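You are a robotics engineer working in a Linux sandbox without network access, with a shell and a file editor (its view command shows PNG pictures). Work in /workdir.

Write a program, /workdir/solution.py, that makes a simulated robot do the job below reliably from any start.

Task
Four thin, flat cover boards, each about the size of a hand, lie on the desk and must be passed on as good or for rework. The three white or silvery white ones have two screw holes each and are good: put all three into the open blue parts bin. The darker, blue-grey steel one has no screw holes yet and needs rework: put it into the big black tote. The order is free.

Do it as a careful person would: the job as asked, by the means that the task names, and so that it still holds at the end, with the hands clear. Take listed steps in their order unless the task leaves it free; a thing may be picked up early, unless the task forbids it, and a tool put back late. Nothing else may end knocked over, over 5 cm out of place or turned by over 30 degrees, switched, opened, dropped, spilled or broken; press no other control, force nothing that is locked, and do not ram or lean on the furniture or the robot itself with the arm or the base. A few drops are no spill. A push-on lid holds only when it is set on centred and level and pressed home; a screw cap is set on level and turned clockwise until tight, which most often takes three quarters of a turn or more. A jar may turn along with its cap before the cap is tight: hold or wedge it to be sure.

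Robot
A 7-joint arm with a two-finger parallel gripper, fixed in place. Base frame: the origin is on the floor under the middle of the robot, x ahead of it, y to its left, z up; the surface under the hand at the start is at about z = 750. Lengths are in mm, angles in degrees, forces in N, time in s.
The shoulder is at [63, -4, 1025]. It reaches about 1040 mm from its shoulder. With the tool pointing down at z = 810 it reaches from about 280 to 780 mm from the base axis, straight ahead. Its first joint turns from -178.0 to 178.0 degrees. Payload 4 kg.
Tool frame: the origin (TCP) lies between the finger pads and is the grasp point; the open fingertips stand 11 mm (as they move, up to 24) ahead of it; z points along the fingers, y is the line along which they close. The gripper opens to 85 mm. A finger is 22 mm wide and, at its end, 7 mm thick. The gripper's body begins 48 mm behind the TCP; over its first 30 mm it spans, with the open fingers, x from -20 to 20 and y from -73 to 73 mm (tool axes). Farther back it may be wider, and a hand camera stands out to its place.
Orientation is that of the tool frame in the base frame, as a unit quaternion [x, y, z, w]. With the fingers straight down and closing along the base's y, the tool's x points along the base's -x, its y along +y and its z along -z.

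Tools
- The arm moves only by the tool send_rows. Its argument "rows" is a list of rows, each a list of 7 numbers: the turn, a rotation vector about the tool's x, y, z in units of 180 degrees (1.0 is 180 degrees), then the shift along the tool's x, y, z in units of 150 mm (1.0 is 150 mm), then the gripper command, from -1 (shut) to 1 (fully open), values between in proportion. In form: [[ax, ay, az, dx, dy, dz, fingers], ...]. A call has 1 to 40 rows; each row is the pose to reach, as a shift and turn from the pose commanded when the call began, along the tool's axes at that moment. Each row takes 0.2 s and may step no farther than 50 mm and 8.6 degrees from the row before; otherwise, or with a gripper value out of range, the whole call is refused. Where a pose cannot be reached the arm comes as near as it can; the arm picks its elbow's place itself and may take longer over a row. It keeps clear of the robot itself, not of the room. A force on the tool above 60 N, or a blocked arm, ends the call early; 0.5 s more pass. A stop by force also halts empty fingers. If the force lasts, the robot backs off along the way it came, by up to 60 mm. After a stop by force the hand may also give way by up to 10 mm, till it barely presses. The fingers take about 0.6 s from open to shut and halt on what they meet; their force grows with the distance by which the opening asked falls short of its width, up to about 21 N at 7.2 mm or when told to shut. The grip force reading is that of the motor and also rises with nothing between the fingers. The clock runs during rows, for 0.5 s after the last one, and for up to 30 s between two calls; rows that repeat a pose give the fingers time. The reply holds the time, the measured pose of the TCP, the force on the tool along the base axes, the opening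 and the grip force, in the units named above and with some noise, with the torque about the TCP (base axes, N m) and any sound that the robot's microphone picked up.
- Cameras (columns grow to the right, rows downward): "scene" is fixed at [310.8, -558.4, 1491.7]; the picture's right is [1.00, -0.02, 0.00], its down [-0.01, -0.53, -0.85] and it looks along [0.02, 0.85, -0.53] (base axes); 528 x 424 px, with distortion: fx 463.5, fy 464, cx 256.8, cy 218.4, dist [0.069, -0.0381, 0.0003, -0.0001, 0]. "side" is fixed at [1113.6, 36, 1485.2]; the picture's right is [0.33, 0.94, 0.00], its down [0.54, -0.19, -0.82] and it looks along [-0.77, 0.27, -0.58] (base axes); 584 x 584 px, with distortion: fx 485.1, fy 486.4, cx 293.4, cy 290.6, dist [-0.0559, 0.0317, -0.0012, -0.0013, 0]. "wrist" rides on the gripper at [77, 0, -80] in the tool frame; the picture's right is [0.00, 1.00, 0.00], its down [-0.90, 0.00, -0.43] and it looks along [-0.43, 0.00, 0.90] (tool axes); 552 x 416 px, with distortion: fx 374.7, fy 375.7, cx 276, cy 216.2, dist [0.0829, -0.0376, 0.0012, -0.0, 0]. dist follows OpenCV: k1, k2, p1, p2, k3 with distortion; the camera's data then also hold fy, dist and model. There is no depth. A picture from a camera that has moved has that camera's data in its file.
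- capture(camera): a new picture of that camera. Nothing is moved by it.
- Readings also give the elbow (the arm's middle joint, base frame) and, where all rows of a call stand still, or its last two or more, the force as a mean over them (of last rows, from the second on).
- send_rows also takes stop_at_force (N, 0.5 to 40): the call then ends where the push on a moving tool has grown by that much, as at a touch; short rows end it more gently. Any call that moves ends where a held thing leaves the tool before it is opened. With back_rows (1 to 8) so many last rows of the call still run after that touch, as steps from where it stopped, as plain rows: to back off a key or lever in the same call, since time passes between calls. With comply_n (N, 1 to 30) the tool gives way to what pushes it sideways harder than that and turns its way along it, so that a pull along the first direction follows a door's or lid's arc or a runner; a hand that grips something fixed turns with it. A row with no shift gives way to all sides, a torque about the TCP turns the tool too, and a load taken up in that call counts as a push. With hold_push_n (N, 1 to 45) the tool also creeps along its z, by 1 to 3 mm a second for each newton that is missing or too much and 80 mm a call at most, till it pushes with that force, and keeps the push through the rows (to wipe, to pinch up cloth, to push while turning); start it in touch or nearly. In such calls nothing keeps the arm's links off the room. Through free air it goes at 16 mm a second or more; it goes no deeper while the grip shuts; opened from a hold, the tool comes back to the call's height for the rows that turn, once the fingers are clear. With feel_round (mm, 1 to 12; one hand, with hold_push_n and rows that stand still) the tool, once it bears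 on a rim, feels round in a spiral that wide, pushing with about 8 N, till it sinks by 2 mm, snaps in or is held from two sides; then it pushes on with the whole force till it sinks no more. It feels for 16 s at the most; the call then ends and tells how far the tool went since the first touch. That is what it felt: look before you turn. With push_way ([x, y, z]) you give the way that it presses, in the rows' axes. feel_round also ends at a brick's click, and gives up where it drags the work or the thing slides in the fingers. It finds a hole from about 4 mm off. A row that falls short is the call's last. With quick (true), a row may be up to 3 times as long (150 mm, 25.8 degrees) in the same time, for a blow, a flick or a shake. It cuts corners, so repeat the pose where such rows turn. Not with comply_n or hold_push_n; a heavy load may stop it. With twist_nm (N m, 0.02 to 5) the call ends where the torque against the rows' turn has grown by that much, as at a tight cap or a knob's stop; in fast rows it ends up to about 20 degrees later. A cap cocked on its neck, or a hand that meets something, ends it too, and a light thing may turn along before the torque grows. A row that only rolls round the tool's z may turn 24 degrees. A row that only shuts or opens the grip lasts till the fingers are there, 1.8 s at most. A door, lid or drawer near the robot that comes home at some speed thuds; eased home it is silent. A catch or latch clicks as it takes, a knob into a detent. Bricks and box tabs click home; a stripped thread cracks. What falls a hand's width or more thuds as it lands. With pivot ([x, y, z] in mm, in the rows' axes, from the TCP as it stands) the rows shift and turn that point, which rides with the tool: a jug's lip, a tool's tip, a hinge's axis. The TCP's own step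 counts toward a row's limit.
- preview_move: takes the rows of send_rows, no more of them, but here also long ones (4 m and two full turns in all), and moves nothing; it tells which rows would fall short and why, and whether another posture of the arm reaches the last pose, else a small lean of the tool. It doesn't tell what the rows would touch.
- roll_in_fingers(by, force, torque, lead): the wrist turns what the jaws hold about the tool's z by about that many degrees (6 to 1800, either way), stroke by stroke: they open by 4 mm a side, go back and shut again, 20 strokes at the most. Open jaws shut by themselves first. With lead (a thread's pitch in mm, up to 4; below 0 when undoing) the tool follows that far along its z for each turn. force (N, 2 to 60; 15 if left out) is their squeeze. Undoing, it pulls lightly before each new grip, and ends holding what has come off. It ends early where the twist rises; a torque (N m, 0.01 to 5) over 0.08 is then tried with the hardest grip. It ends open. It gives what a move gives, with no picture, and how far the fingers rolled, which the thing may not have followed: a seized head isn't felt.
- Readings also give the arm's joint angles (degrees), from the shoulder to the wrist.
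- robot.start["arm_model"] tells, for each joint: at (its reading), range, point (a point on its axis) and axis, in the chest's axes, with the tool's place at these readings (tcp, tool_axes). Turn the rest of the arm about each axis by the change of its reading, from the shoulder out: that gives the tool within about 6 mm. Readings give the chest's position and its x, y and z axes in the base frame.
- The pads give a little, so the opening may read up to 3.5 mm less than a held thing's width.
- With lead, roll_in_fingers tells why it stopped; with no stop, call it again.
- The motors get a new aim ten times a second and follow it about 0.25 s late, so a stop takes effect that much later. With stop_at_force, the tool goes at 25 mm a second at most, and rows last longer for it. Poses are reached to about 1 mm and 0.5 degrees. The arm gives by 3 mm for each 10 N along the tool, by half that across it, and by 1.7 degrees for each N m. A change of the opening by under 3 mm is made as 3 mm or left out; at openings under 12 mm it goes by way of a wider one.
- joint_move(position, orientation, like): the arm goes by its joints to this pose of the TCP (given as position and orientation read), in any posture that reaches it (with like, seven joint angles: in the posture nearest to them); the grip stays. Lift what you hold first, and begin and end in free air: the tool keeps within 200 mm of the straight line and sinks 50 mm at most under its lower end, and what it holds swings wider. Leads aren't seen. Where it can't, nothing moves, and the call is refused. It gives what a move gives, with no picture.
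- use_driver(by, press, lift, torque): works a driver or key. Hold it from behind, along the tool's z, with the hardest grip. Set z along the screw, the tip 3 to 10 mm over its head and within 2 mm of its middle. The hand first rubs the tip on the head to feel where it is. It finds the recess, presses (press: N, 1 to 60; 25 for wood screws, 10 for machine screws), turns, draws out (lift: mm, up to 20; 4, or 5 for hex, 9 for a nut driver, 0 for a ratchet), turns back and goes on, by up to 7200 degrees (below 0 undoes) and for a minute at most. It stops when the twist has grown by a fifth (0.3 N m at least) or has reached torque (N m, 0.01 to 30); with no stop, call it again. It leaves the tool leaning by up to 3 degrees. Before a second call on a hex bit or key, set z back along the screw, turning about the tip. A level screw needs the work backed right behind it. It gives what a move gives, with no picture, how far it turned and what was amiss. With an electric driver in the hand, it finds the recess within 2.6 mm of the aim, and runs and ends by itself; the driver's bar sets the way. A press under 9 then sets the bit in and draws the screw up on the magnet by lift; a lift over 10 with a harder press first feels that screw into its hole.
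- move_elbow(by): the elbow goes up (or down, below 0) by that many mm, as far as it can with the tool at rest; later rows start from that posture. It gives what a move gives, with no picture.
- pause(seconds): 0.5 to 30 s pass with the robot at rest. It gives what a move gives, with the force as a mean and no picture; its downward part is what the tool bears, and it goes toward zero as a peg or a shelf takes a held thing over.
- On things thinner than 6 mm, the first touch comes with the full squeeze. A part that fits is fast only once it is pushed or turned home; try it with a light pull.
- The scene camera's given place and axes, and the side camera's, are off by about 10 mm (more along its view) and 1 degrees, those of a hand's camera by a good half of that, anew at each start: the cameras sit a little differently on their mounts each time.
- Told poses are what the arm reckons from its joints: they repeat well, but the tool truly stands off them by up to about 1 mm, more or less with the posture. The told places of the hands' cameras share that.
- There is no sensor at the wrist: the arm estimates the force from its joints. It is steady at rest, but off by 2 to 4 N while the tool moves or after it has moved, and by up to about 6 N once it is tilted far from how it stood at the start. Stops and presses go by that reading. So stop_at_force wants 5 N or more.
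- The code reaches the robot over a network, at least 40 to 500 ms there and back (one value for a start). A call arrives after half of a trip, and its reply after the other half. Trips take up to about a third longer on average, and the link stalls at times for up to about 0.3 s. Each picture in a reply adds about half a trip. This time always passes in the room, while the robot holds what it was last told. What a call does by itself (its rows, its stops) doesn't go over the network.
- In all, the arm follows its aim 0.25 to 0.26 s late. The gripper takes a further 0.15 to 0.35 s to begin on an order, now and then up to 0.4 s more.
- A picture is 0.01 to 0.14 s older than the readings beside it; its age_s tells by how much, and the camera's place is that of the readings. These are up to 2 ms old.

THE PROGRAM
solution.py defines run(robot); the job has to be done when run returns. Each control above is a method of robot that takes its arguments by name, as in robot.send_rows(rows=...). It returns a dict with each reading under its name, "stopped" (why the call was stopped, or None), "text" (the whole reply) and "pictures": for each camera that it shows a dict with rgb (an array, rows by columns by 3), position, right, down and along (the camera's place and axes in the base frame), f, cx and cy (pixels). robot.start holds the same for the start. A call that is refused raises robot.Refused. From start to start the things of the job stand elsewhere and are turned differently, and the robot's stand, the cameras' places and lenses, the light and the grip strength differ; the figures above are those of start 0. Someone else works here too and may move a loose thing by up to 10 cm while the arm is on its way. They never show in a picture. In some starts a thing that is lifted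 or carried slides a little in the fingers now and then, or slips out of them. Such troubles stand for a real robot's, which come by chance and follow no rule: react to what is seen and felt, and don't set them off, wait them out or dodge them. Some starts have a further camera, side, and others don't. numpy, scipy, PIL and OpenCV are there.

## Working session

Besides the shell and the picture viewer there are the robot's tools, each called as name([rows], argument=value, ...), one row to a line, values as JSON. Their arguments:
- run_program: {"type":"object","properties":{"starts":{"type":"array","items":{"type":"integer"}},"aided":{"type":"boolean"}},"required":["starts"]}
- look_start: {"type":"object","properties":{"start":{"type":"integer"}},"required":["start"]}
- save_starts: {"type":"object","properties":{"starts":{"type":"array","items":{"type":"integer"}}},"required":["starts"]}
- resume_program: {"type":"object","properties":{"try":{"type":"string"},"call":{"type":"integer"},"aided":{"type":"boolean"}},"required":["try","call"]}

Start 0 reads:
clock: 0.0
position: [377.4, 264.6, 1147.8]
orientation: [0.0, 1.0, 0.0, 0.0]
force: [0.0, 0.0, 0.0]
moment: [0.0, 0.0, 0.0]
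grip_width: 85.2
gripper_force: 0.1
joint angles: [37.0, 13.8, -3.6, 71.9, 0.9, 94.3, 139.5]
elbow: [143.0, 56.0, 1432.9]
chest position: [0.2, -0.1, 1025.0]
chest axes: [[1.0, 0.0, 0.0], [0.0, 1.0, 0.0], [0.0, 0.0, 1.0]]
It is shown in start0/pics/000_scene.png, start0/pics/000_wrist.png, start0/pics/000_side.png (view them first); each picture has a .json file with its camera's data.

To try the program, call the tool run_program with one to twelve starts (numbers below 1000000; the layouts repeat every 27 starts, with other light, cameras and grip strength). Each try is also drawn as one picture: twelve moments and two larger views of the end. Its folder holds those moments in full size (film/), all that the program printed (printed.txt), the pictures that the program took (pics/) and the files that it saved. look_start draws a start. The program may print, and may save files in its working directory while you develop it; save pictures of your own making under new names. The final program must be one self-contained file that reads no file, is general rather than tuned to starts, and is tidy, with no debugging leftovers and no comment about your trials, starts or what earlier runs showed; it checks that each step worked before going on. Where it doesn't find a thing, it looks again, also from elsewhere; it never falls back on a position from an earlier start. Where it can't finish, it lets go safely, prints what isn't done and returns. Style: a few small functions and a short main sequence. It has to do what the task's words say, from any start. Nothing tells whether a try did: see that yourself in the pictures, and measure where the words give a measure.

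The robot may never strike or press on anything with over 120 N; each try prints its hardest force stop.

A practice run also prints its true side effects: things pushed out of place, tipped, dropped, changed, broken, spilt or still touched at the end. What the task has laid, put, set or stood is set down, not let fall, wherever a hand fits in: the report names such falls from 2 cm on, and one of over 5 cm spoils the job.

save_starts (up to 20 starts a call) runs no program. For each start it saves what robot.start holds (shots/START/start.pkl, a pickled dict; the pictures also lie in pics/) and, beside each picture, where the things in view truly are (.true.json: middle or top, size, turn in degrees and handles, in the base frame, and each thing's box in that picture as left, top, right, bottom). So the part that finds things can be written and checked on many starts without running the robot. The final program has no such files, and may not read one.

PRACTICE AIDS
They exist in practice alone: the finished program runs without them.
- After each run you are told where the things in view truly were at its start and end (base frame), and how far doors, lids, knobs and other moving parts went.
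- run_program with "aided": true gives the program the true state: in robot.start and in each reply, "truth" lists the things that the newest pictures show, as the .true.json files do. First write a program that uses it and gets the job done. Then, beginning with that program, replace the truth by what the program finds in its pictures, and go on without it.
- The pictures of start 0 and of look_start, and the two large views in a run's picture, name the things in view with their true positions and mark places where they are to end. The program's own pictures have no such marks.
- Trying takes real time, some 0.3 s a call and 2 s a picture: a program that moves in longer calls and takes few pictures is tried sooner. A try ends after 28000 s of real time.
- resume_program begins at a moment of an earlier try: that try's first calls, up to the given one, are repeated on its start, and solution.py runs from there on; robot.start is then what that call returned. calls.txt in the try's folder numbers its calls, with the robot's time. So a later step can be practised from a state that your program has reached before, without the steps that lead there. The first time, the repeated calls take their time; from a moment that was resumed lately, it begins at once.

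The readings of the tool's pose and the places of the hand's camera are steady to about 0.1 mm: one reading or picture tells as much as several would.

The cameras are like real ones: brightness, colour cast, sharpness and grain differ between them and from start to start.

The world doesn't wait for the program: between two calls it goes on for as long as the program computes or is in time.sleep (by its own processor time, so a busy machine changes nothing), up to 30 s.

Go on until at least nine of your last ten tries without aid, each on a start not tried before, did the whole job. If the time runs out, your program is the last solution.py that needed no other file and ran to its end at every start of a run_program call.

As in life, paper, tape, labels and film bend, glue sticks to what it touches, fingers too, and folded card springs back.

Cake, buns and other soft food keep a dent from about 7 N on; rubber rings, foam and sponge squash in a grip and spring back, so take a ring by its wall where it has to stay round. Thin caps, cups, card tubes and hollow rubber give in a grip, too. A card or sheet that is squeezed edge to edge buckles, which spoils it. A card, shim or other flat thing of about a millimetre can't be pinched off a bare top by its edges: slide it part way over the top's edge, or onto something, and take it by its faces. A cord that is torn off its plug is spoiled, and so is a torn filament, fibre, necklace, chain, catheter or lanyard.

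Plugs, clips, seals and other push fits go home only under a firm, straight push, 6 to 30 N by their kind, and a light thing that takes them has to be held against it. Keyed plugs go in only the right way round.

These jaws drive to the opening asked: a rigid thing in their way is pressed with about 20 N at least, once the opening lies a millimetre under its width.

```bash
cd /workdir; ls -laR . | head -50; cat start0/pics/*.json; nproc; free -g; python3 -c "import cv2, scipy, numpy; print(cv2.__version__, scipy.__version__, numpy.__version__)"; pip list 2>/dev/null
```

```text
.:
total 16
drwxr-xr-x  4 agent agent 4096 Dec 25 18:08 .
drwxr-xr-x 22 root  root  4096 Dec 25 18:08 ..
drwxr-xr-x  2 agent agent 4096 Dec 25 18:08 pics
drwxr-xr-x  3 agent agent 4096 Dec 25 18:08 start0

./pics:
total 8
drwxr-xr-x 2 agent agent 4096 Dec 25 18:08 .
drwxr-xr-x 4 agent agent 4096 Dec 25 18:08 ..

./start0:
total 12
drwxr-xr-x 3 agent agent 4096 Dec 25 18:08 .
drwxr-xr-x 4 agent agent 4096 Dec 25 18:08 ..
drwxr-xr-x 2 agent agent 4096 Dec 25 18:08 pics

./start0/pics:
total 1152
drwxr-xr-x 2 agent agent   4096 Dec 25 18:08 .
drwxr-xr-x 3 agent agent   4096 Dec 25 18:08 ..
-rw-r--r-- 1 agent agent    275 Jan  1  1970 000_scene.json
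-rw-r--r-- 1 agent agent 383074 Jan  1  1970 000_scene.png
-rw-r--r-- 1 agent agent    274 Jan  1  1970 000_side.json
-rw-r--r-- 1 agent agent 445776 Jan  1  1970 000_side.png
-rw-r--r-- 1 agent agent    269 Jan  1  1970 000_wrist.json
-rw-r--r-- 1 agent agent 327343 Jan  1  1970 000_wrist.png
{"position": [310.8, -558.4, 1491.7], "right": [0.9998, -0.0178, 0.0], "down": [-0.0094, -0.5305, -0.8476], "along": [0.0151, 0.8475, -0.5306], "f": 463.5, "cx": 256.8, "cy": 218.4, "fy": 464.0, "dist": [0.069, -0.0381, 0.0003, -0.0001, 0], "model": "radial", "age_s": 0.089}{"position": [1113.6, 36.0, 1485.2], "right": [0.3294, 0.9442, 0.0], "down": [0.5431, -0.1895, -0.818], "along": [-0.7724, 0.2694, -0.5752], "f": 485.1, "cx": 293.4, "cy": 290.6, "fy": 486.4, "dist": [-0.0559, 0.0317, -0.0012, -0.0013, 0], "model": "radial", "age_s": 0.046}{"position": [298.7, 264.7, 1227.3], "right": [-0.0002, 1.0, 0.0001], "down": [0.9026, 0.0001, 0.4304], "along": [0.4304, 0.0002, -0.9026], "f": 374.7, "cx": 276.0, "cy": 216.2, "fy": 375.7, "dist": [0.0829, -0.0376, 0.0012, -0.0, 0], "model": "radial", "age_s": 0.025}2
               total        used        free      shared  buff/cache   available
Mem:               3           0           3           0           0           3
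Swap:              0           0           0
4.12.0 1.16.1 2.3.5
```

View /workdir/start0/pics/000_scene.png

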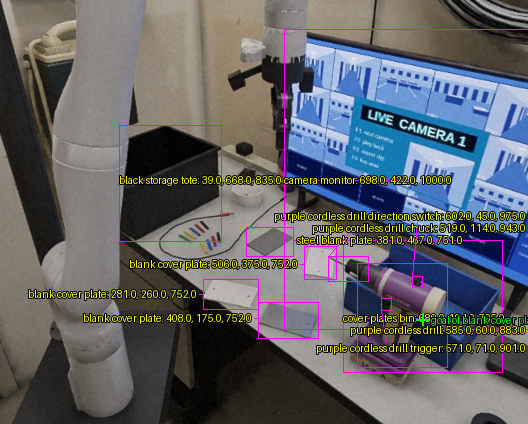

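View /workdir/start0/pics/000_wrist.png

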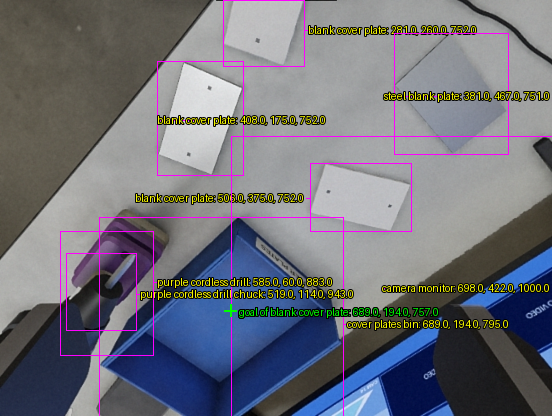

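View /workdir/start0/pics/000_side.png

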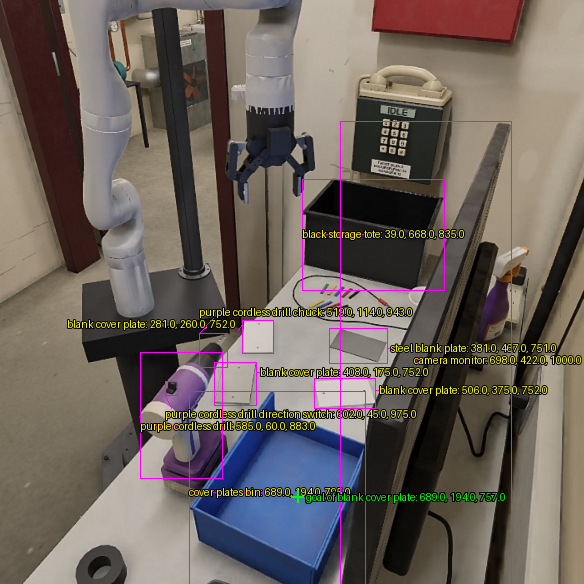

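save_starts(starts=[0,1,2,3,4,5,6,7,8,9,10,11,12,13,14,15,16,17,18,19])

```text
shots/0: start.pkl, pics/000_scene.true.json, pics/000_wrist.true.json, pics/000_side.true.json
shots/1: start.pkl, pics/000_scene.true.json, pics/000_wrist.true.json, pics/000_side.true.json
shots/2: start.pkl, pics/000_scene.true.json, pics/000_wrist.true.json, pics/000_side.true.json
shots/3: start.pkl, pics/000_scene.true.json, pics/000_wrist.true.json, pics/000_side.true.json
shots/4: start.pkl, pics/000_scene.true.json, pics/000_wrist.true.json, pics/000_side.true.json
shots/5: start.pkl, pics/000_scene.true.json, pics/000_wrist.true.json, pics/000_side.true.json
shots/6: start.pkl, pics/000_scene.true.json, pics/000_wrist.true.json, pics/000_side.true.json
shots/7: start.pkl, pics/000_scene.true.json, pics/000_wrist.true.json, pics/000_side.true.json
shots/8: start.pkl, pics/000_scene.true.json, pics/000_wrist.true.json, pics/000_side.true.json
shots/9: start.pkl, pics/000_scene.true.json, pics/000_wrist.true.json, pics/000_side.true.json
shots/10: start.pkl, pics/000_scene.true.json, pics/000_wrist.true.json, pics/000_side.true.json
shots/11: start.pkl, pics/000_scene.true.json, pics/000_wrist.true.json, pics/000_side.true.json
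shots/12: start.pkl, pics/000_scene.true.json, pics/000_wrist.true.json, pics/000_side.true.json
shots/13: start.pkl, pics/000_scene.true.json, pics/000_wrist.true.json, pics/000_side.true.json
shots/14: start.pkl, pics/000_scene.true.json, pics/000_wrist.true.json, pics/000_side.true.json
shots/15: start.pkl, pics/000_scene.true.json, pics/000_wrist.true.json, pics/000_side.true.json
shots/16: start.pkl, pics/000_scene.true.json, pics/000_wrist.true.json, pics/000_side.true.json
shots/17: start.pkl, pics/000_scene.true.json, pics/000_wrist.true.json, pics/000_side.true.json
shots/18: start.pkl, pics/000_scene.true.json, pics/000_wrist.true.json, pics/000_side.true.json
shots/19: start.pkl, pics/000_scene.true.json, pics/000_wrist.true.json, pics/000_side.true.json
```

```bash
cd /workdir; ls -R shots/0; cat shots/0/pics/000_scene.true.json; echo; cat shots/0/pics/000_wrist.true.json; echo; python3 -c "
import pickle
s=pickle.load(open('shots/0/start.pkl','rb'))
for k,v in s.items():
    if k=='pictures':
        for c,p in v.items(): print(c,{a:(b if a!='rgb' else b.shape) for a,b in p.items()})
    else: print(k,':',v)
"
```

```text
shots/0:
pics
start.pkl

shots/0/pics:
000_scene.json
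000_scene.png
000_scene.true.json
000_side.json
000_side.png
000_side.true.json
000_wrist.json
000_wrist.png
000_wrist.true.json
{"time_s": 0.0, "things": [{"name": "blank cover plate", "centre": [281.0, 260.0, 752.0], "size": [70.0, 114.0, 5.0], "yaw": 72.0, "tilt": 0, "foot_top_z": [750.0, 755.0], "box": [203, 279, 258, 309]}, {"name": "cover plates bin", "centre": [689.0, 194.0, 795.0], "size": [190.0, 250.0, 90.0], "yaw": -135.0, "tilt": 0, "foot_top_z": [750.0, 840.0], "box": [343, 240, 502, 372]}, {"name": "steel blank plate", "centre": [381.0, 467.0, 751.0], "size": [114.0, 70.0, 3.0], "yaw": -134.0, "tilt": 0, "foot_top_z": [750.0, 753.0], "box": [246, 227, 293, 256]}, {"name": "black storage tote", "centre": [39.0, 668.0, 835.0], "size": [336.0, 252.0, 170.0], "yaw": -132.0, "tilt": 0, "foot_top_z": [750.0, 920.0], "box": [119, 125, 221, 241]}, {"name": "blank cover plate", "centre": [506.0, 375.0, 752.0], "size": [70.0, 114.0, 5.0], "yaw": 166.0, "tilt": 0, "foot_top_z": [750.0, 755.0], "box": [304, 246, 336, 279]}, {"name": "blank cover plate", "centre": [408.0, 175.0, 752.0], "size": [70.0, 114.0, 5.0], "yaw": -112.0, "tilt": 0, "foot_top_z": [750.0, 755.0], "box": [258, 302, 318, 338]}, {"name": "purple cordless drill chuck", "centre": [519.0, 114.0, 943.0], "moves": "turns", "axis": [-0.77, 0.64, 0.0], "pivot": [532.0, 104.0, 943.0], "now": -0.0, "shut_open": [0.0, 360.0], "box": [328, 256, 368, 281]}, {"name": "purple cordless drill direction switch", "centre": [602.0, 45.0, 975.0], "handles": [[601.0, 46.0, 980.0]], "moves": "turns", "axis": [-0.64, -0.77, 0.0], "pivot": [604.0, 43.0, 967.0], "now": 20.0, "shut_open": [-20.0, 20.0], "box": [412, 276, 422, 287]}, {"name": "purple cordless drill trigger", "centre": [571.0, 71.0, 901.0], "handles": [[565.0,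 76.0, 900.0]], "moves": "slides", "axis": [0.77, -0.64, 0.0], "now": -0.0, "shut_open": [0.0, 8.0], "box": [381, 298, 391, 310]}, {"name": "camera monitor", "centre": [698.0, 422.0, 1000.0], "size": [724.0, 155.0, 500.0], "yaw": -45.0, "tilt": 0, "foot_top_z": [750.0, 1250.0], "box": [284, 29, 533, 329]}, {"name": "purple cordless drill", "centre": [585.0, 60.0, 883.0], "size": [66.0, 135.0, 175.0], "yaw": -130.0, "tilt": 180, "foot_top_z": [795.0, 970.0], "box": [357, 263, 447, 367]}]}
{"time_s": 0.0, "things": [{"name": "blank cover plate", "centre": [281.0, 260.0, 752.0], "size": [70.0, 114.0, 5.0], "yaw": 72.0, "tilt": 0, "foot_top_z": [750.0, 755.0], "box": [223, 0, 304, 66]}, {"name": "cover plates bin", "centre": [689.0, 194.0, 795.0], "size": [190.0, 250.0, 90.0], "yaw": -135.0, "tilt": 0, "foot_top_z": [750.0, 840.0], "box": [99, 217, 343, 435]}, {"name": "steel blank plate", "centre": [381.0, 467.0, 751.0], "size": [114.0, 70.0, 3.0], "yaw": -134.0, "tilt": 0, "foot_top_z": [750.0, 753.0], "box": [394, 33, 508, 154]}, {"name": "black storage tote", "centre": [39.0, 668.0, 835.0], "size": [336.0, 252.0, 170.0], "yaw": -132.0, "tilt": 0, "foot_top_z": [750.0, 920.0]}, {"name": "blank cover plate", "centre": [506.0, 375.0, 752.0], "size": [70.0, 114.0, 5.0], "yaw": 166.0, "tilt": 0, "foot_top_z": [750.0, 755.0], "box": [310, 163, 411, 231]}, {"name": "blank cover plate", "centre": [408.0, 175.0, 752.0], "size": [70.0, 114.0, 5.0], "yaw": -112.0, "tilt": 0, "foot_top_z": [750.0, 755.0], "box": [157, 61, 243, 175]}, {"name": "purple cordless drill chuck", "centre": [519.0, 114.0, 943.0], "moves": "turns", "axis": [-0.77, 0.64, 0.0], "pivot": [532.0, 104.0, 943.0], "now": -0.0, "shut_open": [0.0, 360.0], "box": [66, 253, 136, 330]}, {"name": "purple cordless drill direction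 switch", "centre": [602.0, 45.0, 975.0], "handles": [[601.0, 46.0, 980.0]], "moves": "turns", "axis": [-0.64, -0.77, 0.0], "pivot": [604.0, 43.0, 967.0], "now": 20.0, "shut_open": [-20.0, 20.0]}, {"name": "purple cordless drill trigger", "centre": [571.0, 71.0, 901.0], "handles": [[565.0, 76.0, 900.0]], "moves": "slides", "axis": [0.77, -0.64, 0.0], "now": -0.0, "shut_open": [0.0, 8.0]}, {"name": "camera monitor", "centre": [698.0, 422.0, 1000.0], "size": [724.0, 155.0, 500.0], "yaw": -45.0, "tilt": 0, "foot_top_z": [750.0, 1250.0], "box": [231, 136, 568, 438]}, {"name": "purple cordless drill", "centre": [585.0, 60.0, 883.0], "size": [66.0, 135.0, 175.0], "yaw": -130.0, "tilt": 180, "foot_top_z": [795.0, 970.0], "box": [60, 231, 153, 355]}]}
stopped : None
text : clock: 0.0
position: [377.4, 264.6, 1147.8]
orientation: [0.0, 1.0, 0.0, 0.0]
force: [0.0, 0.0, 0.0]
moment: [0.0, 0.0, 0.0]
grip_width: 85.2
gripper_force: 0.1
joint angles: [37.0, 13.8, -3.6, 71.9, 0.9, 94.3, 139.5]
elbow: [143.0, 56.0, 1432.9]
chest position: [0.2, -0.1, 1025.0]
chest axes: [[1.0, 0.0, 0.0], [0.0, 1.0, 0.0], [0.0, 0.0, 1.0]]
clock : 0.0
position : [377.4, 264.6, 1147.8]
orientation : [0.0, 1.0, 0.0, 0.0]
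force : [0.0, 0.0, 0.0]
moment : [0.0, 0.0, 0.0]
grip_width : 85.2
gripper_force : 0.1
joint angles : [37.0, 13.8, -3.6, 71.9, 0.9, 94.3, 139.5]
elbow : [143.0, 56.0, 1432.9]
chest position : [0.2, -0.1, 1025.0]
chest axes : [[1.0, 0.0, 0.0], [0.0, 1.0, 0.0], [0.0, 0.0, 1.0]]
scene {'position': array([ 310.8, -558.4, 1491.7]), 'right': array([ 0.9998, -0.0178,  0.    ]), 'down': array([-0.0094, -0.5305, -0.8476]), 'along': array([ 0.0151,  0.8475, -0.5306]), 'f': 463.5, 'cx': 256.8, 'cy': 218.4, 'fy': 464.0, 'dist': array([ 0.069 , -0.0381,  0.0003, -0.0001,  0.    ]), 'model': 'radial', 'age_s': 0.089, 'rgb': (424, 528, 3)}
wrist {'position': array([ 298.7,  264.7, 1227.3]), 'right': array([-2.e-04,  1.e+00,  1.e-04]), 'down': array([9.026e-01, 1.000e-04, 4.304e-01]), 'along': array([ 4.304e-01,  2.000e-04, -9.026e-01]), 'f': 374.7, 'cx': 276.0, 'cy': 216.2, 'fy': 375.7, 'dist': array([ 0.0829, -0.0376,  0.0012, -0.    ,  0.    ]), 'model': 'radial', 'age_s': 0.025, 'rgb': (416, 552, 3)}
side {'position': array([1113.6,   36. , 1485.2]), 'right': array([0.3294, 0.9442, 0.    ]), 'down': array([ 0.5431, -0.1895, -0.818 ]), 'along': array([-0.7724,  0.2694, -0.5752]), 'f': 485.1, 'cx': 293.4, 'cy': 290.6, 'fy': 486.4, 'dist': array([-0.0559,  0.0317, -0.0012, -0.0013,  0.    ]), 'model': 'radial', 'age_s': 0.046, 'rgb': (584, 584, 3)}
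arm_model : {'at': [37.02, 13.83, -3.64, 71.88, 0.88, 94.3, 139.51], 'range': [[-175.0, 175.0], [-126.0, 126.0], [-175.0, 175.0], [2.0, 145.0], [-175.0, 175.0], [-117.0, 117.0], [-175.0, 175.0]], 'point': [[60.0, 0.0, -128.4], [63.2, -4.3, 0.0], [107.2, 20.9, 204.3], [143.3, 56.0, 408.7], [297.2, 195.8, 424.4], [377.4, 264.5, 432.4], [377.4, 264.7, 265.0]], 'axis': [[0.0, 0.0, 1.0], [-0.6021, 0.7984, 0.0], [-0.1909, -0.144, -0.971], [-0.65, 0.7598, 0.0152], [-0.7584, -0.6474, -0.0753], [-0.6492, 0.7606, -0.0002], [-0.0004, 0.0, 1.0]], 'slides': [False, False, False, False, False, False, False], 'tcp': [377.4, 264.7, 122.9], 'tool_axes': [[-1.0, 0.0, -0.0004], [0.0, 1.0, 0.0], [0.0004, 0.0, -1.0]]}
```

save_starts(starts=[20,21,22,23,24,25,26,27,28,29,30,31,32,33,34,35,36,37,38,39])

```text
shots/20: start.pkl, pics/000_scene.true.json, pics/000_wrist.true.json, pics/000_side.true.json
shots/21: start.pkl, pics/000_scene.true.json, pics/000_wrist.true.json, pics/000_side.true.json
shots/22: start.pkl, pics/000_scene.true.json, pics/000_wrist.true.json, pics/000_side.true.json
shots/23: start.pkl, pics/000_scene.true.json, pics/000_wrist.true.json, pics/000_side.true.json
shots/24: start.pkl, pics/000_scene.true.json, pics/000_wrist.true.json, pics/000_side.true.json
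shots/25: start.pkl, pics/000_scene.true.json, pics/000_wrist.true.json, pics/000_side.true.json
shots/26: start.pkl, pics/000_scene.true.json, pics/000_wrist.true.json, pics/000_side.true.json
shots/27: start.pkl, pics/000_scene.true.json, pics/000_wrist.true.json, pics/000_side.true.json
shots/28: start.pkl, pics/000_scene.true.json, pics/000_wrist.true.json, pics/000_side.true.json
shots/29: start.pkl, pics/000_scene.true.json, pics/000_wrist.true.json, pics/000_side.true.json
shots/30: start.pkl, pics/000_scene.true.json, pics/000_wrist.true.json, pics/000_side.true.json
shots/31: start.pkl, pics/000_scene.true.json, pics/000_wrist.true.json, pics/000_side.true.json
shots/32: start.pkl, pics/000_scene.true.json, pics/000_wrist.true.json, pics/000_side.true.json
shots/33: start.pkl, pics/000_scene.true.json, pics/000_wrist.true.json, pics/000_side.true.json
shots/34: start.pkl, pics/000_scene.true.json, pics/000_wrist.true.json, pics/000_side.true.json
shots/35: start.pkl, pics/000_scene.true.json, pics/000_wrist.true.json, pics/000_side.true.json
shots/36: start.pkl, pics/000_scene.true.json, pics/000_wrist.true.json, pics/000_side.true.json
shots/37: start.pkl, pics/000_scene.true.json, pics/000_wrist.true.json, pics/000_side.true.json
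shots/38: start.pkl, pics/000_scene.true.json, pics/000_wrist.true.json, pics/000_side.true.json
shots/39: start.pkl, pics/000_scene.true.json, pics/000_wrist.true.json, pics/000_side.true.json
```

```bash
cd /workdir; cat > summ.py <<'E'
import pickle, json, glob, numpy as np
for i in range(40):
    s=pickle.load(open(f'shots/{i}/start.pkl','rb'))
    th={}
    for f in glob.glob(f'shots/{i}/pics/*.true.json'):
        for t in json.load(open(f))['things']:
            if 'size' in t: th[(t['name'],tuple(t['centre']))]=t
    print(i, s['position'], s['orientation'], list(s['pictures']), s['chest position'], s['joint angles'])
    print('    scene', s['pictures']['scene']['position'], s['pictures']['wrist']['rgb'].shape, s['pictures']['wrist']['f'])
    for k in sorted(th): 
        t=th[k]; print('     ',t['name'],t['centre'],t['size'],t['yaw'],t['tilt'],t['foot_top_z'])
E
python3 summ.py | head -160
```

```text
0 [377.4, 264.6, 1147.8] [0.0, 1.0, 0.0, 0.0] ['scene', 'wrist', 'side'] [0.2, -0.1, 1025.0] [37.0, 13.8, -3.6, 71.9, 0.9, 94.3, 139.5]
    scene [ 310.8 -558.4 1491.7] (416, 552, 3) 374.7
      black storage tote [39.0, 668.0, 835.0] [336.0, 252.0, 170.0] -132.0 0 [750.0, 920.0]
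      blank cover plate [281.0, 260.0, 752.0] [70.0, 114.0, 5.0] 72.0 0 [750.0, 755.0]
      blank cover plate [408.0, 175.0, 752.0] [70.0, 114.0, 5.0] -112.0 0 [750.0, 755.0]
      blank cover plate [506.0, 375.0, 752.0] [70.0, 114.0, 5.0] 166.0 0 [750.0, 755.0]
      camera monitor [698.0, 422.0, 1000.0] [724.0, 155.0, 500.0] -45.0 0 [750.0, 1250.0]
      cover plates bin [689.0, 194.0, 795.0] [190.0, 250.0, 90.0] -135.0 0 [750.0, 840.0]
      purple cordless drill [585.0, 60.0, 883.0] [66.0, 135.0, 175.0] -130.0 180 [795.0, 970.0]
      steel blank plate [381.0, 467.0, 751.0] [114.0, 70.0, 3.0] -134.0 0 [750.0, 753.0]
1 [262.3, 371.7, 1110.2] [-0.001, 1.0, 0.001, 0.0] ['scene', 'wrist', 'side'] [0.2, -0.1, 1024.8] [60.7, 15.0, -0.7, 77.1, 0.1, 87.8, 118.7]
    scene [ 901.5 -116.6 1599.8] (416, 552, 3) 374.7
      black storage tote [39.0, 739.0, 835.0] [336.0, 252.0, 170.0] -132.0 0 [750.0, 920.0]
      blank cover plate [283.0, 396.0, 752.0] [70.0, 114.0, 5.0] -135.0 0 [750.0, 755.0]
      blank cover plate [363.0, 272.0, 752.0] [70.0, 114.0, 5.0] -107.0 0 [750.0, 755.0]
      blank cover plate [446.0, 410.0, 752.0] [70.0, 114.0, 5.0] -86.0 0 [750.0, 755.0]
      cover plates bin [689.0, 265.0, 795.0] [190.0, 250.0, 90.0] -135.0 0 [750.0, 840.0]
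      heat shrink sleeve [150.0, 550.0, 752.0] [48.0, 8.0, 4.0] -43.0 0 [750.0, 754.0]
      heat shrink sleeve [162.0, 566.0, 752.0] [48.0, 8.0, 4.0] -47.0 0 [750.0, 754.0]
      heat shrink sleeve [174.0, 583.0, 752.0] [48.0, 8.0, 4.0] -51.0 0 [750.0, 754.0]
      heat shrink sleeve [186.0, 599.0, 752.0] [48.0, 8.0, 4.0] -55.0 0 [750.0, 754.0]
      heat shrink sleeve [205.0, 506.0, 752.0] [48.0, 8.0, 4.0] -69.0 0 [750.0, 754.0]
      heat shrink sleeve [217.0, 523.0, 752.0] [48.0, 8.0, 4.0] -73.0 0 [750.0, 754.0]
      heat shrink sleeve [229.0, 539.0, 752.0] [48.0, 8.0, 4.0] -77.0 0 [750.0, 754.0]
      heat shrink sleeve [241.0, 555.0, 752.0] [48.0, 8.0, 4.0] -81.0 0 [750.0, 754.0]
      steel blank plate [352.0, 504.0, 751.0] [114.0, 70.0, 3.0] 39.0 0 [750.0, 753.0]
2 [375.9, 22.2, 1144.2] [0.0, 1.0, 0.0, 0.0] ['scene', 'wrist', 'side'] [0.2, 0.1, 1024.7] [108.4, -25.0, 71.8, 89.8, 24.0, 97.7, 145.2]
    scene [ 645.2 -269.9 1699.2] (416, 552, 3) 374.7
      black storage tote [109.0, 739.0, 835.0] [336.0, 252.0, 170.0] -132.0 0 [750.0, 920.0]
      blank cover plate [434.0, 399.0, 752.0] [70.0, 114.0, 5.0] -59.0 0 [750.0, 755.0]
      blank cover plate [486.0, 199.0, 752.0] [70.0, 114.0, 5.0] 3.0 0 [750.0, 755.0]
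      blank cover plate [602.0, 385.0, 752.0] [70.0, 114.0, 5.0] -51.0 0 [750.0, 755.0]
      cover plates bin [760.0, 265.0, 795.0] [190.0, 250.0, 90.0] -135.0 0 [750.0, 840.0]
      purple cordless drill [655.0, 130.0, 883.0] [66.0, 135.0, 175.0] -130.0 180 [795.0, 970.0]
      steel blank plate [493.0, 548.0, 751.0] [114.0, 70.0, 3.0] 136.0 0 [750.0, 753.0]
3 [362.3, 101.0, 1229.6] [0.0, 1.0, 0.0, 0.0] ['scene', 'wrist', 'side'] [-0.1, 0.0, 1024.9] [13.0, 2.7, -5.6, 69.9, 0.3, 107.4, 161.5]
    scene [ 717.5 -139.  1720.9] (416, 552, 3) 374.7
      black storage tote [74.0, 774.0, 835.0] [336.0, 252.0, 170.0] -132.0 0 [750.0, 920.0]
      blank cover plate [415.0, 326.0, 752.0] [70.0, 114.0, 5.0] 140.0 0 [750.0, 755.0]
      blank cover plate [494.0, 224.0, 752.0] [70.0, 114.0, 5.0] -55.0 0 [750.0, 755.0]
      blank cover plate [568.0, 414.0, 752.0] [70.0, 114.0, 5.0] -65.0 0 [750.0, 755.0]
      cover plates bin [725.0, 301.0, 795.0] [190.0, 250.0, 90.0] -135.0 0 [750.0, 840.0]
      purple cordless drill [620.0, 166.0, 883.0] [66.0, 135.0, 175.0] -130.0 180 [795.0, 970.0]
      steel blank plate [445.0, 513.0, 751.0] [114.0, 70.0, 3.0] -4.0 0 [750.0, 753.0]
4 [100.0, 362.9, 1110.0] [0.0, 1.0, 0.0, 0.0] ['scene', 'wrist', 'side'] [0.1, -0.1, 1024.9] [83.2, 7.0, -0.4, 87.1, 0.1, 85.8, 96.4]
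    scene [1142.5  147.3 1498.6] (416, 552, 3) 374.7
      black storage tote [74.0, 774.0, 835.0] [336.0, 252.0, 170.0] -132.0 0 [750.0, 920.0]
      blank cover plate [293.0, 434.0, 752.0] [70.0, 114.0, 5.0] 167.0 0 [750.0, 755.0]
      blank cover plate [462.0, 239.0, 752.0] [70.0, 114.0, 5.0] -61.0 0 [750.0, 755.0]
      blank cover plate [552.0, 486.0, 752.0] [70.0, 114.0, 5.0] -19.0 0 [750.0, 755.0]
      cover plates bin [725.0, 301.0, 795.0] [190.0, 250.0, 90.0] -135.0 0 [750.0, 840.0]
      heat shrink sleeve [185.0, 586.0, 752.0] [48.0, 8.0, 4.0] -43.0 0 [750.0, 754.0]
      heat shrink sleeve [197.0, 602.0, 752.0] [48.0, 8.0, 4.0] -47.0 0 [750.0, 754.0]
      heat shrink sleeve [240.0, 542.0, 752.0] [48.0, 8.0, 4.0] -69.0 0 [750.0, 754.0]
      heat shrink sleeve [252.0, 558.0, 752.0] [48.0, 8.0, 4.0] -73.0 0 [750.0, 754.0]
      heat shrink sleeve [264.0, 574.0, 752.0] [48.0, 8.0, 4.0] -77.0 0 [750.0, 754.0]
      steel blank plate [433.0, 543.0, 751.0] [114.0, 70.0, 3.0] 28.0 0 [750.0, 753.0]
5 [182.9, 328.9, 1166.5] [0.0, 1.0, 0.0, 0.0] ['scene', 'wrist', 'side'] [0.1, 0.1, 1024.8] [70.5, 5.2, 1.4, 78.9, -0.1, 95.9, 110.9]
    scene [ 644.2 -383.7 1543.1] (416, 552, 3) 374.7
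      black storage tote [3.0, 704.0, 835.0] [336.0, 252.0, 170.0] -132.0 0 [750.0, 920.0]
      blank cover plate [215.0, 339.0, 752.0] [70.0, 114.0, 5.0] -177.0 0 [750.0, 755.0]
      blank cover plate [382.0, 310.0, 752.0] [70.0, 114.0, 5.0] -53.0 0 [750.0, 755.0]
      blank cover plate [496.0, 398.0, 752.0] [70.0, 114.0, 5.0] -174.0 0 [750.0, 755.0]
      cover plates bin [654.0, 230.0, 795.0] [190.0, 250.0, 90.0] -135.0 0 [750.0, 840.0]
      heat shrink sleeve [170.0, 471.0, 752.0] [48.0, 8.0, 4.0] -69.0 0 [750.0, 754.0]
      heat shrink sleeve [182.0, 487.0, 752.0] [48.0, 8.0, 4.0] -73.0 0 [750.0, 754.0]
      steel blank plate [346.0, 463.0, 751.0] [114.0, 70.0, 3.0] -178.0 0 [750.0, 753.0]
6 [146.2, 346.8, 1175.4] [0.0, 1.0, 0.0, 0.0] ['scene', 'wrist', 'side'] [0.1, 0.0, 1024.8] [78.0, 6.2, 2.6, 76.2, -0.3, 97.6, 104.5]
    scene [ 900.1 -324.4 1942.8] (416, 552, 3) 374.7
      black storage tote [74.0, 774.0, 835.0] [336.0, 252.0, 170.0] -132.0 0 [750.0, 920.0]
      blank cover plate [350.0, 441.0, 752.0] [70.0, 114.0, 5.0] 157.0 0 [750.0, 755.0]
      blank cover plate [468.0, 311.0, 752.0] [70.0, 114.0, 5.0] -43.0 0 [750.0, 755.0]
      blank cover plate [567.0, 420.0, 752.0] [70.0, 114.0, 5.0] 128.0 0 [750.0, 755.0]
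      cover plates bin [725.0, 301.0, 795.0] [190.0, 250.0, 90.0] -135.0 0 [750.0, 840.0]
      steel blank plate [430.0, 584.0, 751.0] [114.0, 70.0, 3.0] -145.0 0 [750.0, 753.0]
7 [60.3, 371.5, 1110.2] [0.0, 1.0, 0.0, 0.0] ['scene', 'wrist', 'side'] [-0.1, 0.1, 1024.6] [89.3, 7.9, -0.5, 86.1, 0.1, 86.0, 90.2]
    scene [ 769.7 -169.2 1715.4] (416, 552, 3) 374.7
      black storage tote [110.0, 739.0, 835.0] [336.0, 252.0, 170.0] -132.0 0 [750.0, 920.0]
      blank cover plate [453.0, 264.0, 752.0] [70.0, 114.0, 5.0] -113.0 0 [750.0, 755.0]
      blank cover plate [467.0, 414.0, 752.0] [70.0, 114.0, 5.0] -136.0 0 [750.0, 755.0]
      blank cover plate [594.0, 424.0, 752.0] [70.0, 114.0, 5.0] -135.0 0 [750.0, 755.0]
      cover plates bin [760.0, 265.0, 795.0] [190.0, 250.0, 90.0] -135.0 0 [750.0, 840.0]
      heat shrink sleeve [221.0, 550.0, 752.0] [48.0, 8.0, 4.0] -43.0 0 [750.0, 754.0]
      heat shrink sleeve [233.0, 566.0, 752.0] [48.0, 8.0, 4.0] -47.0 0 [750.0, 754.0]
      heat shrink sleeve [276.0, 506.0, 752.0] [48.0, 8.0, 4.0] -69.0 0 [750.0, 754.0]
      steel blank plate [508.0, 575.0, 751.0] [114.0, 70.0, 3.0] -46.0 0 [750.0, 753.0]
8 [-14.9, 376.1, 1110.0] [0.0, 1.0, 0.0, 0.0] ['scene', 'wrist', 'side'] [0.1, -0.1, 1024.8] [94.2, 9.8, -8.4, 83.9, 1.4, 86.3, 77.4]
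    scene [ 510.7 -306.9 1664.5] (416, 552, 3) 374.7
      black storage tote [39.0, 739.0, 835.0] [336.0, 252.0, 170.0] -132.0 0 [750.0, 920.0]
      blank cover plate [344.0, 463.0, 752.0] [70.0, 114.0, 5.0] -54.0 0 [750.0, 755.0]
      blank cover plate [443.0, 231.0, 752.0] [70.0, 114.0, 5.0] 66.0 0 [750.0, 755.0]
      blank cover plate [522.0, 458.0, 752.0] [70.0, 114.0, 5.0] -137.0 0 [750.0, 755.0]
      cover plates bin [689.0, 265.0, 795.0] [190.0, 250.0, 90.0] -135.0 0 [750.0, 840.0]
      heat shrink sleeve [150.0, 550.0, 752.0] [48.0, 8.0, 4.0] -43.0 0 [750.0, 754.0]
      heat shrink sleeve [162.0, 566.0, 752.0] [48.0, 8.0, 4.0] -47.0 0 [750.0, 754.0]
      heat shrink sleeve [205.0, 506.0, 752.0] [48.0, 8.0, 4.0] -69.0 0 [750.0, 754.0]
      steel blank plate [417.0, 530.0, 751.0] [114.0, 70.0, 3.0] -45.0 0 [750.0, 753.0]
9 [453.5, 77.8, 1110.4] [0.0, 1.0, 0.001, 0.001] ['scene', 'wrist', 'side'] [-0.1, -0.1, 1024.7] [-34.8, 25.9, -73.1, 79.7, 24.8, 91.9, 144.5]
    scene [-264.9  539.2 1834.9] (416, 552, 3) 374.7
      black storage tote [74.0, 704.0, 835.0] [336.0, 252.0, 170.0] -132.0 0 [750.0, 920.0]
      blank cover plate [293.0, 329.0, 752.0] [70.0, 114.0, 5.0] -147.0 0 [750.0, 755.0]
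      blank cover plate [435.0, 243.0, 752.0] [70.0, 114.0, 5.0] 41.0 0 [750.0, 755.0]
      blank cover plate [554.0, 369.0, 752.0] [70.0, 114.0, 5.0] -78.0 0 [750.0, 755.0]
      cover plates bin [725.0, 230.0, 795.0] [190.0, 250.0, 90.0] -135.0 0 [750.0, 840.0]
      drill battery pack [618.0, 97.0, 772.0] [74.0, 107.0, 45.0] -130.0 180 [750.0, 795.0]
      purple cordless drill [620.0, 95.0, 883.0] [66.0, 135.0, 175.0] -130.0 180 [795.0, 970.0]
      steel blank plate [420.0, 480.0, 751.0] [114.0, 70.0, 3.0] 96.0 0 [750.0, 753.0]
10 [-46.3, 373.1, 1152.1] [-0.001, 1.0, 0.001, 0.0] ['scene', 'wrist', 'side'] [-0.1, -0.0, 1024.7] [83.1, 12.1, -29.7, 75.0, 6.0, 94.4, 68.3]
    scene [ 756.2  157.4 1830.2] (416, 552, 3) 374.7
      black storage tote [3.0, 774.0, 835.0] [336.0, 252.0, 170.0] -132.0 0 [750.0, 920.0]
      blank cover plate [274.0, 470.0, 752.0] [70.0, 114.0, 5.0] 171.0 0 [750.0, 755.0]
      blank cover plate [397.0, 204.0, 752.0] [70.0, 114.0, 5.0] 51.0 0 [750.0, 755.0]
      blank cover plate [416.0, 424.0, 752.0] [70.0, 114.0, 5.0] 116.0 0 [750.0, 755.0]
      cover plates bin [654.0, 301.0, 795.0] [190.0, 250.0, 90.0] -135.0 0 [750.0, 840.0]
      steel blank plate [391.0, 589.0, 751.0] [114.0, 70.0, 3.0] -74.0 0 [750.0, 753.0]
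11 [250.3, 280.8, 1130.0] [0.0, 1.0, 0.0, 0.0] ['scene', 'wrist', 'side'] [0.1, 0.1, 1024.8] [55.6, 3.4, 0.0, 87.6, 0.0, 89.0, 124.4]
    scene [ 133.  1076.  1764.6] (416, 552, 3) 374.7
      black storage tote [39.0, 739.0, 835.0] [336.0, 252.0, 170.0] -132.0 0 [750.0, 920.0]
      blank cover plate [334.0, 375.0, 752.0] [70.0, 114.0, 5.0] 58.0 0 [750.0, 755.0]
      blank cover plate [445.0, 229.0, 752.0] [70.0, 114.0, 5.0] -162.0 0 [750.0, 755.0]
      blank cover plate [523.0, 406.0, 752.0] [70.0, 114.0, 5.0] 74.0 0 [750.0, 755.0]
      cover plates bin [689.0, 265.0, 795.0] [190.0, 250.0, 90.0] -135.0 0 [750.0, 840.0]
      heat shrink sleeve [205.0, 506.0, 752.0] [48.0, 8.0, 4.0] -69.0 0 [750.0, 754.0]
      heat shrink sleeve [217.0, 523.0, 752.0] [48.0, 8.0, 4.0] -73.0 0 [750.0, 754.0]
      purple cordless drill [585.0, 130.0, 883.0] [66.0, 135.0, 175.0] -130.0 180 [795.0, 970.0]
      steel blank plate [359.0, 475.0, 751.0] [114.0, 70.0, 3.0] 137.0 0 [750.0, 753.0]
12 [300.8, 224.9, 1209.9] [0.001, 1.0, 0.0, -0.001] ['scene', 'wrist', 'side'] [0.2, -0.0, 1024.8] [42.3, 3.4, -0.5, 72.9, 0.0, 103.8, 137.1]
    scene [ 439.9 -367.3 1622.7] (416, 552, 3) 374.7
      black storage tote [110.0, 739.0, 835.0] [336.0, 252.0, 170.0] -132.0 0 [750.0, 920.0]
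      blank cover plate [396.0, 438.0, 752.0] [70.0, 114.0, 5.0] -9.0 0 [750.0, 755.0]
      blank cover plate [520.0, 235.0, 752.0] [70.0, 114.0, 5.0] -73.0 0 [750.0, 755.0]
      blank cover plate [615.0, 413.0, 752.0] [70.0, 114.0, 5.0] -14.0 0 [750.0, 755.0]
      cover plates bin [760.0, 265.0, 795.0] [190.0, 250.0, 90.0] -135.0 0 [750.0, 840.0]
      steel blank plate [488.0, 530.0, 751.0] [114.0, 70.0, 3.0] -45.0 0 [750.0, 753.0]
13 [437.0, 156.7, 1164.2] [0.001, 1.0, 0.0, 0.0] ['scene', 'wrist', 'side'] [-0.1, 0.1, 1024.9] [-1.4, 16.1, -34.7, 68.8, 9.2, 97.7, 149.0]
    scene [ 403.6 -652.1 1621.6] (416, 552, 3) 374.7
      black storage tote [550.0, 545.0, 835.0] [336.0, 252.0, 170.0] -177.0 0 [750.0, 920.0]
      blank cover plate [450.0, 88.0, 752.0] [70.0, 114.0, 5.0] -93.0 0 [750.0, 755.0]
      blank cover plate [532.0, -44.0, 752.0] [70.0, 114.0, 5.0] -38.0 0 [750.0, 755.0]
      blank cover plate [670.0, -20.0, 752.0] [70.0, 114.0, 5.0] 180.0 0 [750.0, 755.0]
      cover plates bin [675.0, -250.0, 795.0] [190.0, 250.0, 90.0] 180.0 0 [750.0, 840.0]
      heat shrink sleeve [503.0, 263.0, 752.0] [48.0, 8.0, 4.0] -114.0 0 [750.0, 754.0]
      heat shrink sleeve [523.0, 266.0, 752.0] [48.0, 8.0, 4.0] -118.0 0 [750.0, 754.0]
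      heat shrink sleeve [543.0, 269.0, 752.0] [48.0, 8.0, 4.0] -122.0 0 [750.0, 754.0]
      heat shrink sleeve [563.0, 272.0, 752.0] [48.0, 8.0, 4.0] -126.0 0 [750.0, 754.0]
      steel blank plate [656.0, 108.0, 751.0] [114.0, 70.0, 3.0] 152.0 0 [750.0, 753.0]
14 [-22.0, 375.2, 1172.4] [0.001, 1.0, -0.001, 0.001] ['scene', 'wrist', 'side'] [-0.0, 0.1, 1024.9] [90.6, 10.7, -15.1, 71.8, 2.9, 97.9, 74.9]
    scene [ 613.8 -112.2 1751.9] (416, 552, 3) 374.7
      black storage tote [39.0, 810.0, 835.0] [336.0, 252.0, 170.0] -132.0 0 [750.0, 920.0]
      blank cover plate [284.0, 443.0, 752.0] [70.0, 114.0, 5.0] 113.0 0 [750.0, 755.0]
      blank cover plate [361.0, 349.0, 752.0] [70.0, 114.0, 5.0] -63.0 0 [750.0, 755.0]
      blank cover plate [454.0, 465.0, 752.0] [70.0, 114.0, 5.0] -148.0 0 [750.0, 755.0]
      cover plates bin [689.0, 336.0, 795.0] [190.0, 250.0, 90.0] -135.0 0 [750.0, 840.0]
      steel blank plate [417.0, 601.0, 751.0] [114.0, 70.0, 3.0] -45.0 0 [750.0, 753.0]
15 [66.0, 370.1, 1142.7] [-0.001, 1.0, -0.001, 0.0] ['scene', 'wrist', 'side'] [-0.0, -0.0, 1024.9] [89.1, 7.7, 0.2, 80.5, 0.0, 91.9, 91.2]
    scene [ 590.9 -548.6 1925.4] (416, 552, 3) 374.7
      black storage tote [39.0, 739.0, 835.0] [336.0, 252.0, 170.0] -132.0 0 [750.0, 920.0]
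      blank cover plate [256.0, 365.0, 752.0] [70.0, 114.0, 5.0] -97.0 0 [750.0, 755.0]
      blank cover plate [460.0, 237.0, 752.0] [70.0, 114.0, 5.0] -132.0 0 [750.0, 755.0]
      blank cover plate [484.0, 439.0, 752.0] [70.0, 114.0, 5.0] 137.0 0 [750.0, 755.0]Traceback (most recent call last):
  File "/workdir/summ.py", line 9, in <module>
    print('    scene', s['pictures']['scene']['position'], s['pictures']['wrist']['rgb'].shape, s['pictures']['wrist']['f'])
    ~~~~~^^^^^^^^^^^^^^^^^^^^^^^^^^^^^^^^^^^^^^^^^^^^^^^^^^^^^^^^^^^^^^^^^^^^^^^^^^^^^^^^^^^^^^^^^^^^^^^^^^^^^^^^^^^^^^^^^^^
BrokenPipeError: [Errno 32] Broken pipe
```

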